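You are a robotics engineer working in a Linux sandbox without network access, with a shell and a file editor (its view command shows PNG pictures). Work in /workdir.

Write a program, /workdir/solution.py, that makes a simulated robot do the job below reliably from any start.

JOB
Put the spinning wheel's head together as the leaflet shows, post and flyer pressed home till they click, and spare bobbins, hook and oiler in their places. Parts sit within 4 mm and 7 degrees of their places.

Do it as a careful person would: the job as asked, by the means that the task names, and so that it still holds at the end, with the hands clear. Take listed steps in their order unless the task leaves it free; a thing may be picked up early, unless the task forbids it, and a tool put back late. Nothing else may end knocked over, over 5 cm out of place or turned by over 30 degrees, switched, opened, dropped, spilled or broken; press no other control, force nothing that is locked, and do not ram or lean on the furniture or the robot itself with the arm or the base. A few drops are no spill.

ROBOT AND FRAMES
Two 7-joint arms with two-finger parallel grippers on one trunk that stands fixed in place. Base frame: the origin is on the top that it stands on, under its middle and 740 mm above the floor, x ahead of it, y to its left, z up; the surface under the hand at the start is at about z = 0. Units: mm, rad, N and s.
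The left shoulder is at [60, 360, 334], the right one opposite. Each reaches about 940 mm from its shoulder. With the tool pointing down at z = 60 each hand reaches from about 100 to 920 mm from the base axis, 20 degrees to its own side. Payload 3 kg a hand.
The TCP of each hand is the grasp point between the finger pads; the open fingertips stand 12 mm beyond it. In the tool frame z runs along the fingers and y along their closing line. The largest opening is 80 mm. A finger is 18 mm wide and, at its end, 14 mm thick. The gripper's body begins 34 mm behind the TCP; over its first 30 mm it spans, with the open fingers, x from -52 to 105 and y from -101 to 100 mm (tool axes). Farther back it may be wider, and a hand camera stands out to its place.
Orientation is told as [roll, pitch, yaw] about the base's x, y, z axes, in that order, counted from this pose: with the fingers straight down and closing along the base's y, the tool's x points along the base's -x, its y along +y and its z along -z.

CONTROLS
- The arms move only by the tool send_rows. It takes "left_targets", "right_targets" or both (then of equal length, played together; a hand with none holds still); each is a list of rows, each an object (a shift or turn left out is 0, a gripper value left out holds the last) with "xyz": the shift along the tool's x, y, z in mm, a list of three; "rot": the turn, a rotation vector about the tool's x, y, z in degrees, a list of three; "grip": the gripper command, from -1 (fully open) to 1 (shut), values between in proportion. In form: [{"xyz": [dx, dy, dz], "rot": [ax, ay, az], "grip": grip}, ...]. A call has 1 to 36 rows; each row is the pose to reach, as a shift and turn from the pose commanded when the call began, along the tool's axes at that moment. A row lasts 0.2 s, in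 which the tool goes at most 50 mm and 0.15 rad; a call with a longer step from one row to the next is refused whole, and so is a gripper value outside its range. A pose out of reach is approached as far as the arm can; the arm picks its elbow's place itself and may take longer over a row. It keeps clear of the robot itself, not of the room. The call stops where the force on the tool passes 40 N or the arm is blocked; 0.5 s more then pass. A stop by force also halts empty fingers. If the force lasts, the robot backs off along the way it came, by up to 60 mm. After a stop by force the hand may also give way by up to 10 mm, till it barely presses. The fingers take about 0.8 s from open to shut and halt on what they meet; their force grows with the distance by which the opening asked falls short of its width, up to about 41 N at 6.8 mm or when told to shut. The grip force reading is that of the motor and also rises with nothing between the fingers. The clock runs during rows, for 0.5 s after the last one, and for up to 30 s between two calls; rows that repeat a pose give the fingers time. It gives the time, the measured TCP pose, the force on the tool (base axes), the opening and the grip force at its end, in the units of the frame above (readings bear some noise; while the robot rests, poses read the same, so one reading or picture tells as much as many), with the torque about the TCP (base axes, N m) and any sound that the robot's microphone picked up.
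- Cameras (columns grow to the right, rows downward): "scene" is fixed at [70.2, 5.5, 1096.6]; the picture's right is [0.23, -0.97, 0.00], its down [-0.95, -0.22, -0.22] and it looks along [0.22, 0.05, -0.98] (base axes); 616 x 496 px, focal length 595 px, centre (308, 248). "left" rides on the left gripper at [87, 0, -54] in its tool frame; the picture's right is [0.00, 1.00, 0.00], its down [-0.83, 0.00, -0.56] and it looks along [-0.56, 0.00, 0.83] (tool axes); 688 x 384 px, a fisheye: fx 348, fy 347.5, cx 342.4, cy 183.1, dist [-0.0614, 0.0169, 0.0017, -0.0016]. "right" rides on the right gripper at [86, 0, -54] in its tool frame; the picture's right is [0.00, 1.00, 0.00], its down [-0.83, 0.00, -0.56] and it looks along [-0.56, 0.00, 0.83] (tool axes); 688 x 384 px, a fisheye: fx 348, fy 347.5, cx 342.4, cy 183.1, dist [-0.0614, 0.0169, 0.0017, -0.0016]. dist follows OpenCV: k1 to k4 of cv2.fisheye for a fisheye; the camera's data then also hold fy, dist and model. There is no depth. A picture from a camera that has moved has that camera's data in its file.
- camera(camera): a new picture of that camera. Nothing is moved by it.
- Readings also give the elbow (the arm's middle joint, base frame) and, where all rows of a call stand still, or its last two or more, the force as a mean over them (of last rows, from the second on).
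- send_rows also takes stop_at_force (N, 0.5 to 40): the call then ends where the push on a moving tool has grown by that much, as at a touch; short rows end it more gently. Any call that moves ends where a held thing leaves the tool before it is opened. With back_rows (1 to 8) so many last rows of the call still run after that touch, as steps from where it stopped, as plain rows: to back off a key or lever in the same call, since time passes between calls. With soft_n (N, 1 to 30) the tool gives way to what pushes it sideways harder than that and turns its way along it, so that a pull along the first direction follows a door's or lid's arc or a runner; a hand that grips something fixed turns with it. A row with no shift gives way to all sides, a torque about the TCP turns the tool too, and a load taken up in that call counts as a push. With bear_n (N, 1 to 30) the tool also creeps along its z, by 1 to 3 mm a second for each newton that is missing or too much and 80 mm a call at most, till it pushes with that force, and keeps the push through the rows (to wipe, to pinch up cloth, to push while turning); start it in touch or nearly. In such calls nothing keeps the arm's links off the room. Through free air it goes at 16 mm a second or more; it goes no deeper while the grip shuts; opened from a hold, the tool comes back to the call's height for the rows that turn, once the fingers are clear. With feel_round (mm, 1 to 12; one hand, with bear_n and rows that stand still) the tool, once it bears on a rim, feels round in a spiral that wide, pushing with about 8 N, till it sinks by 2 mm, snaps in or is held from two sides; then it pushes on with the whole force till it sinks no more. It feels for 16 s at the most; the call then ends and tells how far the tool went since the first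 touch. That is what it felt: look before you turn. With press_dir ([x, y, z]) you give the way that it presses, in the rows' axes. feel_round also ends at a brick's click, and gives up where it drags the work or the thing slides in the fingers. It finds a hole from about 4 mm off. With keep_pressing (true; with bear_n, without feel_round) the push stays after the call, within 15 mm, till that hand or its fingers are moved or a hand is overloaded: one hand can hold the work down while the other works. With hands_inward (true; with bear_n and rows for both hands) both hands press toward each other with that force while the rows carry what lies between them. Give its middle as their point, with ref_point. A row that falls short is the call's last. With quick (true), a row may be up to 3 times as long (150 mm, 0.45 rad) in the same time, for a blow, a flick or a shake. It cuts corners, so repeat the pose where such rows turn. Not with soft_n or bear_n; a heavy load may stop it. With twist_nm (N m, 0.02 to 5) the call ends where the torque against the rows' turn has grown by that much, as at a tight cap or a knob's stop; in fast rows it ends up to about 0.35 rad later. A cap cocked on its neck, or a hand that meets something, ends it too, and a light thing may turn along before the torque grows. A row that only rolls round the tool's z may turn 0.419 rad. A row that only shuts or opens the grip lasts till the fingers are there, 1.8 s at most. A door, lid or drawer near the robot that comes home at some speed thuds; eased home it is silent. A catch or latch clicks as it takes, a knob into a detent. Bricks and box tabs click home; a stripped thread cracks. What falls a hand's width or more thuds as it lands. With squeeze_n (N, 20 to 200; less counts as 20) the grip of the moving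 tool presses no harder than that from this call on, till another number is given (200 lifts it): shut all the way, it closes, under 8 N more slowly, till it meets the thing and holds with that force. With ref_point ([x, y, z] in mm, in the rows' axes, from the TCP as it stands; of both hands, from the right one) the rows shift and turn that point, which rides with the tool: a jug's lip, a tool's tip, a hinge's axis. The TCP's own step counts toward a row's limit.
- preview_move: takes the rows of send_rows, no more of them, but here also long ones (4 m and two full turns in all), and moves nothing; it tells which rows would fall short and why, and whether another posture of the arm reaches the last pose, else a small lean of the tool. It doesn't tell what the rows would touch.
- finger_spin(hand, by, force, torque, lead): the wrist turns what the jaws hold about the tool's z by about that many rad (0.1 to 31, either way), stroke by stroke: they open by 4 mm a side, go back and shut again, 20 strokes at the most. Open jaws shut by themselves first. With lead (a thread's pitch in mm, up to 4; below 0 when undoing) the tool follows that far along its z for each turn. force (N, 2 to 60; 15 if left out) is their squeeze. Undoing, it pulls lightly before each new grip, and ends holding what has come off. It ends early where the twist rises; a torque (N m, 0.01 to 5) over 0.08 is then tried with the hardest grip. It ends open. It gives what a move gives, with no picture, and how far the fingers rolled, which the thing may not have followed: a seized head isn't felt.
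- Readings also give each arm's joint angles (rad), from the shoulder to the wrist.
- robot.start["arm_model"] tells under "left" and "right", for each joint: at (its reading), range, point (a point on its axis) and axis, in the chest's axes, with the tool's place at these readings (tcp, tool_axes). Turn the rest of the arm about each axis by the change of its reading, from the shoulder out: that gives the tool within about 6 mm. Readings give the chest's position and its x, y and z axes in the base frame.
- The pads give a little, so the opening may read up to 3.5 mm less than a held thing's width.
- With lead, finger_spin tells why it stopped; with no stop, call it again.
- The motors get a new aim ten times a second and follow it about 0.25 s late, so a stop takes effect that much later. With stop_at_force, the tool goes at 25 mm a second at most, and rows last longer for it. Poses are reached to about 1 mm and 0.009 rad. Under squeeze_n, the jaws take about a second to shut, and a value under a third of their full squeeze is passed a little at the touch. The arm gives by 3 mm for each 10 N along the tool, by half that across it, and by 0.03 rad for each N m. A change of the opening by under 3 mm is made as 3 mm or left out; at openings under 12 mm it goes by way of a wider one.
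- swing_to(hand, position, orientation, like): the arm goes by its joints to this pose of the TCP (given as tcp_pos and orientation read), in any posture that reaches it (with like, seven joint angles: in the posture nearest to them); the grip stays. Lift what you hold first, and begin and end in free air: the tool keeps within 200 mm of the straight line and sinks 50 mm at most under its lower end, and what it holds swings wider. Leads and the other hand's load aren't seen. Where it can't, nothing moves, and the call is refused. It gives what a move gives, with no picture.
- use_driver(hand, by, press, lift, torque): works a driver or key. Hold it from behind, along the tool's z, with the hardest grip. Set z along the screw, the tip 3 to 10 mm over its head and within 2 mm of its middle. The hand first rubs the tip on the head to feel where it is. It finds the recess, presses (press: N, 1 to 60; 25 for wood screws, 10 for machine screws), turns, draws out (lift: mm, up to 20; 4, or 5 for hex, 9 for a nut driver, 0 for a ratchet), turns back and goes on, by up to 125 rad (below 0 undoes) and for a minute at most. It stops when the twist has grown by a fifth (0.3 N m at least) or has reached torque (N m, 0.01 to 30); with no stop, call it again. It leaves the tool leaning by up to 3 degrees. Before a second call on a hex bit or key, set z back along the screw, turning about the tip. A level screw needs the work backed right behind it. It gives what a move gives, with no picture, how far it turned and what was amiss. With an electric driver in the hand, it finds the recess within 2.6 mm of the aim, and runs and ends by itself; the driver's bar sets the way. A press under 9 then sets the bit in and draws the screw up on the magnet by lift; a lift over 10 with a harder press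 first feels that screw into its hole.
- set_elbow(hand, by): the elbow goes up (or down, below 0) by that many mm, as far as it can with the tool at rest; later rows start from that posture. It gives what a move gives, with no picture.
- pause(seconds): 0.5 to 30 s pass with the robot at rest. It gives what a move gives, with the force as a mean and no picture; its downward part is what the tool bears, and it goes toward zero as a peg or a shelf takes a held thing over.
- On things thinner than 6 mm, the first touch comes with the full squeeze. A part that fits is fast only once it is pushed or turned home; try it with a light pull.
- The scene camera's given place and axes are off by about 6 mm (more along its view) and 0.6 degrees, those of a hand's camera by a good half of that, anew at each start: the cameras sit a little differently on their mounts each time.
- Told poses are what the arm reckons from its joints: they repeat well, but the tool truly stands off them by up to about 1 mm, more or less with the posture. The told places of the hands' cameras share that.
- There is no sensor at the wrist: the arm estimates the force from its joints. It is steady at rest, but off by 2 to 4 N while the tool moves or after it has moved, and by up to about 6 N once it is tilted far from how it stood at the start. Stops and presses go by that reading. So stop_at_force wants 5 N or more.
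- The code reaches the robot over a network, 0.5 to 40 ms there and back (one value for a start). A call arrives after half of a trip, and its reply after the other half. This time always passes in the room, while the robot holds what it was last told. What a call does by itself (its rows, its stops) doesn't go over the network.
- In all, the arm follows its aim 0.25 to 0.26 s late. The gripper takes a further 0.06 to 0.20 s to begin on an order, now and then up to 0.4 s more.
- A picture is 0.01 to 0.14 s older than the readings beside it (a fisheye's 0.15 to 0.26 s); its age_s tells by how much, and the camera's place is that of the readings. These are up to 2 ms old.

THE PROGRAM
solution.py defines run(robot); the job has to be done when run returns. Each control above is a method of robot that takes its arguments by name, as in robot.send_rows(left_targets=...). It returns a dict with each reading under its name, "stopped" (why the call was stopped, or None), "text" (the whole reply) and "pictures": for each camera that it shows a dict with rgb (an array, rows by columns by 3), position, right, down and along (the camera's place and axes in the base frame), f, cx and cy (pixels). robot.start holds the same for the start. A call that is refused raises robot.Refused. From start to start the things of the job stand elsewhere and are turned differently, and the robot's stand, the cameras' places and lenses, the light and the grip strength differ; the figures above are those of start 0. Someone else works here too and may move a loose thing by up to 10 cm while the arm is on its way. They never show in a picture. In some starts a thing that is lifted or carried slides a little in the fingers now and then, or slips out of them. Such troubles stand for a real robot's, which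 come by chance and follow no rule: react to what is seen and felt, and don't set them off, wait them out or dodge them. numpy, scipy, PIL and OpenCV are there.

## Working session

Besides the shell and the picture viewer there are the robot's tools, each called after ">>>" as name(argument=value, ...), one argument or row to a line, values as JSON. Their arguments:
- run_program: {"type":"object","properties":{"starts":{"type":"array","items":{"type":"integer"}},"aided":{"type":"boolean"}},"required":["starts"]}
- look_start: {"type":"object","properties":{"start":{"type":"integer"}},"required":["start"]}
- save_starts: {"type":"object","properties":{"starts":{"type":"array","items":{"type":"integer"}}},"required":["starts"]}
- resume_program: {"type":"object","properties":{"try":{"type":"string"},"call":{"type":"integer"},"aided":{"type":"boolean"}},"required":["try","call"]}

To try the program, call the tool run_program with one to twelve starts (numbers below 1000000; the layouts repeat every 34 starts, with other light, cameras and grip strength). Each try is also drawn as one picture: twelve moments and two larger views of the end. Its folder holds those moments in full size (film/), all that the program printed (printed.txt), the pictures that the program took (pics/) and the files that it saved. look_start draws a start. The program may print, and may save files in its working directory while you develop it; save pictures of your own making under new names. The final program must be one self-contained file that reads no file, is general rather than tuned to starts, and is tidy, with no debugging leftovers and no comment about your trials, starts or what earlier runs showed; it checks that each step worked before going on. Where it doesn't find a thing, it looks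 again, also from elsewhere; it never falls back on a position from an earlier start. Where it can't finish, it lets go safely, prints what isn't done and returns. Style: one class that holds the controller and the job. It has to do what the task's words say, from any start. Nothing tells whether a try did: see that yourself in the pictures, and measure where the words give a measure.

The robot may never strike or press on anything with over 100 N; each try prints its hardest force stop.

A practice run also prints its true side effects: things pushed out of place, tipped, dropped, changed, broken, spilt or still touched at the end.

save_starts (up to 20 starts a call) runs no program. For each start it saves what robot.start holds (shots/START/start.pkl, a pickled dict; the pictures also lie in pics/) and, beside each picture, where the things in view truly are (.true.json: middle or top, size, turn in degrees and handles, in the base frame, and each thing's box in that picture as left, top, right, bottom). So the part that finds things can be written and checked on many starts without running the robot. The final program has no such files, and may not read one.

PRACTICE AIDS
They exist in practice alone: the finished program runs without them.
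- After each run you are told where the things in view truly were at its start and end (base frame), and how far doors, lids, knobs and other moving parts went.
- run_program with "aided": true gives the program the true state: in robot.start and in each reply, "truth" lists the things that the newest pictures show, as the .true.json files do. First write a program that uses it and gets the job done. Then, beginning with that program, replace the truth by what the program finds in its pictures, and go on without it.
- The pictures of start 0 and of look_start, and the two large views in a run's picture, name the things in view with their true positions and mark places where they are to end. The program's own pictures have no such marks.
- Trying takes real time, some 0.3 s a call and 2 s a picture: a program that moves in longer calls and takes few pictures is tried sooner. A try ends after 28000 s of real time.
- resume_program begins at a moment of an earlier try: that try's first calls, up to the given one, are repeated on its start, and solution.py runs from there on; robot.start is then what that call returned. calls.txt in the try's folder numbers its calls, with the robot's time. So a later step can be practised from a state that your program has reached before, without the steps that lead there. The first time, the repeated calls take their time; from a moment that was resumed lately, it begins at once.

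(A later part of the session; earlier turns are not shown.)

```bash
cd /workdir/my; cat src/5_job.py; cat src/6_see.py
```

```text
# ---------------------------------------------------------------- the job

MOUNT_SIGMA = np.array([3, 3, 3, 0.006, 0.006, 0.006])
TOOL_SIGMA = np.array([0.4, 0.4, 0.4, 0.0008, 0.0008, 0.0008])
TABLE = (0, 755), (-1000, 1200)
NEAREST_WALL, NEAREST_END = 670, 440
HAND_LIMITS = -100, 930
SWEEP = (('left', 700, 180), ('left', 350, 180), ('left', 100, 0), ('left', 520, 0),
         ('right', -420, 180), ('right', -60, 180), ('right', -250, 0))
SEEN, SURE = 0.3, 0.3
TRIES, LAST_RESORT = 10, 3
LEAD_IN = 28.0
FALLS = 0, 1, 7, 14
PROBES = [[(0, 0)], [(0, 0)], 1.3 * ANY_ROLL[::4, :2, 0], 2.6 * ANY_ROLL[::2, :2, 0]]
NUDGES = 0, 0, 2.6, -2.6, 0, -4.5, 4.5, 1.5
RESTING = np.array([0.35, -0.5, -1.2, 2.05, -0.5, 1.4, -0.8])
TIGHTEST_ELBOW = 3.0

# A station is a path of tool poses, with the arm's posture at each of them.
Station = namedtuple('Station', 'arm path joints cost index')


class Setback(Exception):
    """A step did not work."""


class NoPlan(Setback):
    """A step could not be planned."""


class Slip(Exception):
    """A part has left the fingers."""


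class Job:
    def __init__(self, robot):
        self.robot = robot
        self.random = np.random.default_rng(0)
        self.mount = {camera: np.eye(4) for camera in HANDS + ('scene',)}
        self.table_tint = {}
        self.at = {}
        self.on = {}
        self.clicked = False
        self.setbacks = 0
        self.spindle_in_doubt = False
        self.lost_at = np.array([350.0, 0, 0])
        self.taken_from = {}
        self.keep_out = []
        self.pale = KDTree(np.zeros((0, 2)))
        self.doubted = []
        self.cramped = False
        self.top = TABLE
        self.room = surroundings(NEAREST_WALL, -NEAREST_END, NEAREST_END)
        self.first_at = {}
        self.arms = {}
        for hand in HANDS:
            model = robot.start['arm_model'][hand]
            low, high = np.array(model['range']).T
            high[3] = min(high[3], TIGHTEST_ELBOW)
            self.arms[hand] = SimpleNamespace(
                hand=hand, sign=JOINT_SIGN[hand], low=low, high=high, shoulder=np.add(model['point'][0], robot.start['chest position']),
                aim=None, load=None, hold=None, grip=None, way_out=[], watching=False, slipped=False)
        self.note(robot.start)

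    # ------------------------------------------------------------ the controls

    def note(self, reply):
        """Take over the readings of a reply."""
        self.reply = reply
        self.clicked |= any(sound in str(reply.get('heard')) for sound in ('snap', 'click'))
        for hand, arm in self.arms.items():
            arm.tool = shift(*reply[hand + '_tcp_pos'])
            arm.tool[:3, :3] = Rotation.from_euler('xyz', reply[hand + '_orientation']).as_matrix() @ POINTING_DOWN
            arm.joints = np.array(reply[hand + '_joint angles'])
            arm.width = reply[hand + '_gripper_width']
            arm.force = np.array(reply.get(hand + '_mean force', reply[hand + '_wrist_force']))
            if arm.aim is None:
                arm.aim = arm.tool
        for arm in self.arms.values():
            dropped = f'({arm.hand} hand): the held thing left' in str(reply.get('stopped'))
            if arm.load and (dropped or arm.width < max(arm.hold.width - 6, 0.4 * arm.hold.width)):
                name, arm.load, arm.slipped, self.lost_at = arm.load, None, True, spot(arm.tool)
                for each in self.arms.values():
                    each.aim = each.tool
                raise Slip(f'the {name} slipped out of the fingers')

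    def other(self, arm):
        return self.arms[HANDS[arm.hand == 'left']]

    def free_arms(self):
        return [arm for arm in self.arms.values() if not arm.load]

    def send(self, arm, poses, step=30.0, **options):
        """Run the tool along straight lines through the poses; tell why it stopped early, if it did."""
        poses = subdivide([arm.aim] + list(poses), step, 7.0)
        for i in range(0, len(poses), 35):
            changes = [untwist(inverse(arm.aim) @ T) for T in poses[i:i + 35]]
            rows = [{'xyz': c[:3].tolist(), 'rot': np.degrees(c[3:]).tolist()} for c in changes + changes[-1:]]
            self.note(self.robot.send_rows(**{arm.hand + '_targets': rows}, **options))
            arm.aim = poses[i:i + 35][-1]
            if self.reply['stopped'] or np.linalg.norm(spot(arm.aim) - spot(arm.tool)) > 16:
                arm.aim = arm.tool
                return self.reply['stopped'] or 'fell short'
        return None

    def jaws(self, arm, width, **options):
        self.note(self.robot.send_rows(**{arm.hand + '_targets': [{'grip': 1 - width / 40}] * 2}, **options))

    def swing(self, arm, joints, halvings=2):
        """Go to a posture by the joints, and tell whether the arm got there; a refused swing is tried in halves."""
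        tool = link_poses(arm, joints)[0, 6]
        try:
            self.note(self.robot.swing_to(
                hand=arm.hand, position=spot(tool).tolist(), like=joints.tolist(),
                orientation=Rotation.from_matrix(tool[:3, :3] @ POINTING_DOWN).as_euler('xyz').tolist()))
        except self.robot.Refused:
            if not halvings:
                raise NoPlan(f'the {arm.hand} arm cannot swing there') from None
            return self.swing(arm, (arm.joints + joints) / 2, halvings - 1) and self.swing(arm, joints, halvings - 1)
        arm.aim = arm.tool
        return not self.reply['stopped'] and np.linalg.norm(spot(tool) - spot(arm.tool)) < 8

    # ------------------------------------------------------------ keeping clear

    def obstacles(self, without=(), more=(), table=True, margin=True):
        fences = self.keep_out if margin and not self.cramped else drawn_in(self.keep_out)
        things = [(T, MODELS[name].solids) for name, T in self.at.items() if name not in without]
        return pack([(np.eye(4), STAND + [TABLE_TOP] * table + self.room + fences), *things, *more])

    def tool_balls(self, width, load=None, grip=None):
        """Balls in the tool's frame that cover the hand and what it holds."""
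        balls = [HAND_BALLS, finger_balls(width)]
        if load:
            held = fill(MODELS[load].solids, 9)
            balls.append(np.c_[carry(grip, held[:, :3]), held[:, 3]])
        return np.vstack(balls)

    def hull(self, arm, links, extra=np.zeros((0, 4))):
        """Coarse balls of a whole arm with its hand: centres for each posture, and radii."""
        hand = np.vstack([HAND_HULL, extra])
        return np.concatenate([arm_balls(arm.hand, links), carry(links[:, 6], hand[:, :3])], 1), np.r_[ARM_BALLS[:, 4], hand[:, 3]]

    def arm_gaps(self, arm, links, solids, partner=None, extra=np.zeros((0, 4))):
        """Least gap of an arm's links to the things, to itself and to the other arm in the postures `partner`."""
        centres, radii = self.hull(arm, links, extra)
        link = np.r_[ARM_LINK, np.full(len(radii) - len(ARM_LINK), 7)]
        moving, upper, lower, wrist = (link > 1) & (link < 7), link < 3, link > 3, (link > 4) & (link < 7)
        gaps = np.minimum(clearance(solids, centres[:, moving], radii[moving]),
                          ball_gaps(centres[:, upper], radii[upper], centres[:, lower], radii[lower]) - 20)
        hand = np.vstack([HAND_BALLS[::2], finger_balls(30)[::7]])
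        gaps = np.minimum(gaps, clearance(TRUNK, carry(links[:, 6], hand[:, :3]), hand[:, 3], 62) - max(22 - 7 * self.setbacks, 0))
        gaps = np.minimum(gaps, clearance(TRUNK, centres[:, wrist], radii[wrist], 52) - 12)
        rear, ceiling = HAND_LIMITS
        gaps = np.minimum(gaps, np.minimum(centres[:, link == 7, 0] - rear, ceiling - centres[:, link == 7, 2]).min(1))
        forearm = (link == 4) & (np.r_[ARM_BALLS[:, 3], np.zeros(len(radii) - len(ARM_LINK))] < -100)
        gaps = np.minimum(gaps, 15 + ball_gaps(centres[:, forearm], radii[forearm], centres[:, link == 7], radii[link == 7]))
        if partner is not None:
            for others in self.hull(self.other(arm), link_poses(self.other(arm), partner))[0]:
                gaps = np.minimum(gaps, ball_gaps(centres, radii, others[None], radii[:len(others)]) - 27)
        return gaps

    def screen(self, arm, paths, costs, balls, solids, margin):
        """The costs of tool paths (n, k, 4, 4): endless where the hand would touch something or cannot reach."""
        costs = np.array(costs, float)
        for k in reversed(range(paths.shape[1])):
            live = np.flatnonzero(np.isfinite(costs))
            gap = clearance(solids, carry(paths[live, k], balls[:, :3]), balls[:, 3], margin + 10)
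            costs[live] += np.where(gap > margin, 3 / paths.shape[1] * (1 - (gap - margin) / 10) ** 2, np.inf)
        for k in {0, paths.shape[1] - 1}:
            live = np.flatnonzero(np.isfinite(costs))
            q, room = postures(arm, paths[live, k], 36)
            costs[live] += 0.15 * np.where(room > 0.04, strain(arm, q), np.inf).min(1)
        return costs

    def stations(self, arm, paths, costs, balls, solids, margin=2.0, partner=RESTING):
        """The clear and reachable ones among tool paths, the best first; after setbacks the order is shaken up."""
        costs = self.screen(arm, paths, costs, balls, solids, margin) + 0.7 * self.setbacks * self.random.random(len(paths))
        live, middle, rated = np.flatnonzero(np.isfinite(costs)), (2 * paths.shape[1]) // 3, []
        q, room = postures(arm, paths[live, middle])
        awkward = np.where(room > 0.06, strain(arm, q), np.inf)
        for _ in range(4 if len(paths) > 100 else 8):
            rows = np.flatnonzero(np.isfinite(awkward).any(1))
            if not len(rows):
                break
            index = np.argmin(awkward[rows], 1)
            trial = q[rows, index]
            gap = self.arm_gaps(arm, link_poses(arm, trial), solids, partner)
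            rating = (costs[live[rows]] + awkward[rows, index] + 2 * (1 - gap / 40) ** 2
                      + 0.2 * apart(trial, arm.joints))
            rated += [(rating[i], live[rows[i]], trial[i]) for i in np.flatnonzero(gap > 7)]
            awkward[rows] = np.where(np.abs(q[rows] - trial[:, None]).max(-1) < 0.3, np.inf, awkward[rows])
        done = []
        for cost, i, trial in sorted(rated, key=lambda r: r[0])[:30]:
            if all(i != k or (len(paths) < 8 and apart(trial, q) > 0.35) for k, q in done):
                joints = self.run_through(arm, paths[i], middle, trial, solids, partner)
                if joints is not None:
                    done.append((i, trial))
                    yield Station(arm, paths[i], joints, cost, i)

    def run_through(self, arm, path, middle, joints, solids, partner):
        """The postures in which an arm runs clear along a path, by way of the given one at its middle pose; or None."""
        for q in (relax(arm, joints), joints):
            legs = {middle: q[None]}
            for k in (*range(middle + 1, len(path)), *range(middle - 1, -1, -1)):
                last = k + np.sign(middle - k)
                legs[k] = follow(arm, legs[last][-1], subdivide(path[[last, k]], 25))
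                if legs[k] is None:
                    break
            else:
                if self.at_ease(arm, np.vstack(list(legs.values())), solids, partner):
                    return np.array([legs[k][-1] for k in range(len(path))])
        return None

    def at_ease(self, arm, way, solids, partner):
        """Whether postures keep off the joints' limits, off those in which the arm locks, and off the things."""
        links = link_poses(arm, way)
        return (np.minimum(way - arm.low, arm.high - way).min() > 0.04 and np.linalg.svd(jacobian(arm, links))[1].min() > 30
                and self.arm_gaps(arm, links, solids, partner).min() > 5)

    def passage(self, arm, ends, care):
        """A function that tells how far the way between two postures is clear; it asks for less room near a route's ends."""
        other, balls = self.other(arm), self.tool_balls(arm.width, arm.load, arm.grip)
        solids = self.obstacles(more=[(other.tool @ other.grip, MODELS[other.load].solids)] if other.load else [])
        extra = balls[len(HAND_BALLS) + len(finger_balls(0)):][::6] + (0, 0, 0, 8)

        def measure(joints):
            links = link_poses(arm, joints)
            centres = carry(links[:, 6], balls[:, :3])
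            return np.c_[clearance(solids, centres, balls[:, 3]), self.arm_gaps(arm, links, solids, other.joints, extra),
                         (centres[..., 2] - balls[:, 3]).min(1)], spot(links[:, 6])

        end_gaps, end_tips = measure(ends)

        def advance(a, b):
            marks = carry(link_poses(arm, np.linspace(a, b, 7))[:, 6], [(0, 0, -250), (110, 100, 0), (-110, -100, 0)])
            line = np.linspace(a, b, int(np.linalg.norm(np.diff(marks, axis=0), axis=-1).sum(0).max() / 16) + 3)
            for i in range(1, len(line), 12):
                gaps, tips = measure(line[i:i + 12])
                away = np.linalg.norm(tips[:, None] - end_tips, axis=-1)[..., None]
                needed = (end_gaps - (2, 2, 10) + care * away * (0.15, 0.05, 0.25)).min(1)
                clear = (gaps > np.minimum(needed, (12, 6, 20) + care * np.array((16, 12, 110)))).all(1)
                if not clear.all():
                    return line[i + np.argmin(clear) - 1]
            return b

        return advance

    def route(self, arm, goal):
        """Postures that lead clear of everything toward the goal, and whether they get there; a tree of them is grown from either end."""
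        ends = np.array([arm.joints, goal])
        trees = [[[end]] for end in ends]
        for trial in range(400 * min(1 + self.setbacks, 4)):
            if trial in range(0, 400, 100):
                advance = self.passage(arm, ends, 1 - trial / 350)
                if advance(arm.joints, goal) is goal:
                    return [goal], True
            side = trial % 2 if trial < 40 else int(self.random.random() * sum(map(len, trees)) < len(trees[0]))
            if trial < 8 or self.random.random() < 0.6:
                some = [trees[side][i] for i in self.random.integers(1 if trial < 8 else len(trees[side]), size=3)]
                chain = max(some, key=lambda chain: apart(chain[-1], chain[0]))
                tool, stray = link_poses(arm, chain[-1])[0, 6], min(trial // 2 / 6, 1) * self.random.normal(0, (50, 50, 50, 0.2, 0.2, 0.3))
                way = follow(arm, chain[-1], subdivide([tool, shift(z=150 if trial < 8 else 60) @ tool @ twist(stray)], 80, 20))
                target = chain[-1] if way is None else way[-1] + self.random.normal(0, 0.04 * (trial > 8), 7)
            else:
                target = self.random.dirichlet((1, 1, 0.4)) @ [*ends, RESTING] + self.random.normal(0, 0.2 + trial % 400 / 500, 7)
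                target[1] -= 0.3
                chain = min(trees[side], key=lambda chain: apart(chain[-1], target) + 0.2 * len(chain))
            target = np.clip(target, arm.low + 0.06, arm.high - 0.06)
            node = advance(chain[-1], target)
            if apart(node, chain[-1]) > 0.06:
                chain = chain + [node if node is target else 0.8 * node + 0.2 * chain[-1]]
                trees[side].append(chain)
                for other in sorted(trees[1 - side], key=lambda other: apart(other[-1], node) - self.random.random())[:2]:
                    if advance(chain[-1], other[-1]) is other[-1]:
                        return shortened((chain + other[::-1])[::1 - 2 * side], advance), True
        return shortened(min(trees[0], key=lambda chain: apart(chain[-1], goal)), advance), False

    def travel(self, arm, way):
        """Swing through postures, in pieces that each keep the tool near a straight line."""
        for goal in way:
            start, arm.watching = arm.joints, False
            for count in range(1, 9):
                tips = spot(link_poses(arm, np.linspace(start, goal, 4 * count + 1))[:, 6])
                pieces = np.array([tips[4 * i:4 * i + 5] for i in range(count)])
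                chords = np.linspace(pieces[:, 0], pieces[:, 4], 5, axis=1)
                sinks = pieces[:, [0, 4], 2].min(1) - pieces[..., 2].min(1)
                if np.linalg.norm(pieces - chords, axis=-1).max() < 110 and sinks.max() < 30:
                    break
            stages = np.linspace(start, goal, count + 1)
            for before, joints in zip(stages, stages[1:]):
                if not self.swing(arm, joints):
                    self.swing(arm, before)
                    raise Setback(f'the {arm.hand} arm was stopped on its way')

    def park(self, arm):
        """Take an arm as near to its resting posture as it can get; tell whether it got there."""
        way, arrives = self.route(arm, RESTING) if np.abs(arm.joints - RESTING).max() > 0.25 else ([], True)
        self.travel(arm, way)
        return arrives

    def make_room(self, arm):
        """Park an arm; where the other one bars its way, the two give way in turn."""
        for _ in range(3):
            if self.park(arm):
                return
            self.park(self.other(arm))

    def go(self, station, beside=False):
        """Bring an arm to the start of a station; the other arm makes room unless it works beside it."""
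        arm, other = station.arm, self.other(station.arm)
        if not beside:
            way = np.vstack([np.linspace(arm.joints, station.joints[0], 8), station.joints])
            if ball_gaps(*self.hull(arm, link_poses(arm, way)), *self.hull(other, link_poses(other, other.joints))).min() < 90:
                self.make_room(other)
        way, arrives = self.route(arm, station.joints[0])
        if not arrives and not beside and np.abs(other.joints - RESTING).max() > 0.25:
            self.make_room(other)
            way, arrives = self.route(arm, station.joints[0])
        try:
            self.travel(arm, way if arrives else [])
        except NoPlan:
            return False
        return arrives

    def reach(self, stations, beside=False, width=None):
        """Go to the first of the stations that there is a way to, with the jaws at a width."""
        for station in islice(stations, 4):
            if width is not None and abs(station.arm.width - width) > 3:
                self.jaws(station.arm, width)
            if self.go(station, beside):
                return station
        raise NoPlan('there is no clear way there')
    # ------------------------------------------------------------ seeing

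    def snap(self, camera):
        """Take a picture, and keep with it how the hands stood."""
        view = read_picture(self.robot.camera(camera=camera)['pictures'][camera])
        view.camera, view.tint = camera, tints(view.rgb)
        if camera not in self.table_tint:
            self.table_tint[camera] = table_tint(view.rgb)
        if camera in HANDS:
            self.arms[camera].tool = view.told @ inverse(CAMERA_MOUNT)
        view.tools = {hand: arm.tool for hand, arm in self.arms.items()}
        view.holds = {hand: (arm.width, arm.load, arm.grip) for hand, arm in self.arms.items()}
        view.links = {hand: link_poses(arm, arm.joints) for hand, arm in self.arms.items()}
        return view

    def bodies(self, view, without=()):
        """The solids that may hide something in a view, in lists with their poses."""
        placed = [(np.eye(4), STAND)] + [(T, MODELS[name].solids) for name, T in self.at.items() if name not in without]
        for hand, (width, load, grip) in view.holds.items():
            if 'fingers' not in without:
                placed.append((view.tools[hand], HAND_BODY + finger_solids(width + 1)))
            if load and load not in without:
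                placed.append((view.tools[hand] @ grip, MODELS[load].solids))
            if hand != view.camera:
                placed.append((view.tools[hand], CAMERA_BODY))
                placed += [(shift(*c), [rod(-r, r, r, 'robot')]) for c, r in zip(arm_balls(hand, view.links[hand])[0], ARM_BALLS[:, 4])]
        return placed

    def viewpoints(self, arms, points, distance, without=(), unlike=(), facing=None, partner=RESTING, beside=None):
        """Stations from which a hand's camera sees the points, from another side than the views `unlike`."""
        middle = points.mean(0)
        sides = [Z] + [spot(turn(Z, a + e) @ turn(Y, e), Z) for e in (20, 38, 56, 72) for a in range(0, 360, 30)]
        eyes = np.array([frame(middle + d * side, -side, X + 0.01 * Y) @ turn(Z, roll) @ turn(X, -3)
                         for d in (distance, 1.3 * distance) for side in sides for roll in range(0, 360, 45)])
        tools = eyes @ inverse(CAMERA_MOUNT)
        lean = angle(tools[:, :3, 2], -Z)
        eyes, tools, lean = eyes[lean < 62], tools[lean < 62], lean[lean < 62]
        sight = spot(eyes) - middle
        costs = (lean / 60) ** 2 + 3 * (np.linalg.norm(sight, axis=1) / distance - 1)
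        costs += (angle(sight, Z) / 49 if facing is None else angle(sight, facing) / 30) ** 2
        for view in unlike:
            costs += 3 * np.maximum(1 - angle(sight, spot(view.told) - middle) / 45, 0)
            costs += 1.5 * np.maximum(1 - angle(tools[:, :3, 0], view.tools['left' if view.camera == 'scene' else view.camera][:3, 0]) / 100, 0)
        seen = carry(inverse(eyes), points)
        across, down = (np.degrees(np.arctan2(seen[..., i], seen[..., 2])) for i in (0, 1))
        costs += 8 * np.mean((np.abs(across) > 48) | (down < -26) | (down > 15), 1)
        covers = self.obstacles(without, [(beside.tool, HAND_BODY + CAMERA_BODY + finger_solids(beside.width))] if beside else [])
        places, index = np.unique(spot(eyes).round(), axis=0, return_inverse=True)
        costs += 8 * np.array([hidden(covers, eye, points, 6).mean() for eye in places])[index.ravel()]
        return merge(*(self.stations(arm, tools[:, None], costs, self.tool_balls(arm.width, arm.load, arm.grip),
                                     self.obstacles(), 25, partner) for arm in arms), key=lambda station: station.cost)

    def eye(self, view):
        return view.told @ self.mount[view.camera]

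    def traced(self, view, eye, model, T, blockers, spacing=1.5):
        """The visible outline of a model at a pose: points in the camera's axes, pixels, normals, runs, weights."""
        to_camera = inverse(eye) @ T
        origin = spot(inverse(to_camera))
        middle = np.mean([s.pose[:3, 3] for s in model.solids], 0)
        line = outline(model, origin, spacing * np.linalg.norm(origin - middle) / view.focal[0])
        seen = carry(to_camera, line.points)
        pixels, normals = drawn(view, seen, line.outward @ to_camera[:3, :3].T, line.along @ to_camera[:3, :3].T)
        keep = in_picture(view, pixels) & (seen[:, 2] > 10)
        cores = [s._replace(half=s.half - 0.3 * s.fillet) for s in model.solids]
        keep[keep] = ~hidden(pack([(np.eye(4), cores)]), origin, line.points[keep], 2.5)
        keep[keep] = ~hidden(blockers, eye[:3, 3], carry(T, line.points[keep]), 2.5)
        return SimpleNamespace(points=line.points[keep], seen=seen[keep], pixels=pixels[keep], normals=normals[keep],
                               outward=line.outward[keep], along=line.along[keep], run=line.run[keep], weight=line.weight[keep])

    def fit(self, items, views, reaches=(5, 3, 2, 1.5), calibrate=False):
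        """Move the items until their outlines lie on the edges in the views, and tell in each how well they do."""
        cameras = sorted({view.camera for view in views}) if calibrate else []
        holders = [item.hand for item in items if item.hand]
        sigma = [item.sigma for item in items] + [MOUNT_SIGMA] * len(cameras)
        sigma += [TOOL_SIGMA * (len(views) > 1 and view.camera not in holders) * (1 + len(holders)) for view in views]
        sigma = np.maximum(np.concatenate(sigma), 1e-6)
        state = np.zeros(len(sigma))
        state[6 * len(items):6 * (len(items) + len(cameras))] = np.ravel([untwist(self.mount[c]) for c in cameras])
        starts = [item.pose for item in items]
        for reach in reaches:
            rows, misses, weights, owners = [], [], [], []
            self.dbg = []  #DBG
            for v, view in enumerate(views):
                wobble = 6 * (len(items) + len(cameras) + v)
                for i, item in enumerate(items):
                    rides = item.hand == view.camera
                    eye = self.eye(view) @ (np.eye(4) if rides else twist(state[wobble:wobble + 6]))
                    holder = view.tools[item.hand] if item.hand else np.eye(4)
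                    line = self.traced(view, eye, item.model, holder @ item.pose, pack(self.bodies(view, item.names)))
                    if len(line.run) < 8:
                        continue
                    miss, clear = nearest_edges(view, line.pixels, line.normals, line.run, reach)
                    slope = np.stack([np.sum((project(view, line.seen + 0.1 * a) - line.pixels) * line.normals, 1)
                                      for a in (X, Y, Z)], 1) / 0.1
                    J = np.zeros((len(miss), len(state)))
                    to_axes = inverse(holder @ item.axes) @ eye
                    push = slope @ to_axes[:3, :3].T
                    J[:, 6 * i:6 * i + 6] = np.c_[push, np.cross(carry(to_axes, line.seen), push)]
                    by_camera = -np.c_[slope, np.cross(line.seen, slope)]
                    if not rides:
                        J[:, wobble:wobble + 6] = by_camera
                    if calibrate:
                        k = 6 * (len(items) + cameras.index(view.camera))
                        J[:, k:k + 6] = by_camera
                    rows.append(J)
                    misses.append(miss)
                    nearness = 1 if item.focus is None else 2 / (1 + np.sum((line.points - item.focus) ** 2, 1) / 30 ** 2)
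                    weights.append(np.c_[line.weight * nearness, clear])
                    owners.append(np.full((len(miss), 2), (i, v)))
                    self.dbg.append((v, i, line, miss, clear, slope))  #DBG
            if not rows:
                for item in items:
                    item.support = item.count = item.evidence = 0
                return
            J, miss, weight, owner = (np.concatenate(a) for a in (rows, misses, weights, owners))
            change = np.zeros(len(state))
            for scale in (0.8 * reach, 0.5 * reach, 0.35 * reach, 0.3 * reach):
                w = 0.25 * weight.prod(1) / (1 + ((miss - J @ change) / scale) ** 2) ** 2
                normal = (J.T * w) @ J + np.diag(sigma ** -2)
                change = np.linalg.solve(normal, (J.T * w) @ miss - state / sigma ** 2)
            state += change
            for i, item in enumerate(items):
                item.pose = item.axes @ twist(state[6 * i:6 * i + 6]) @ inverse(item.axes) @ starts[i]
            for c, camera in enumerate(cameras):
                self.mount[camera] = twist(state[6 * (len(items) + c):][:6])
        on_edge = weight.prod(1) * (np.abs(miss - J @ change) < 1.0)
        for i, item in enumerate(items):
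            mine = owner[:, 0] == i
            hits, counts = (np.bincount(owner[mine, 1], values[mine], len(views)) for values in (on_edge, weight[:, 0]))
            item.count, item.support, item.evidence = counts.sum(), hits.sum() / max(counts.sum(), 1), np.mean((hits + 15) / (counts + 30))
```

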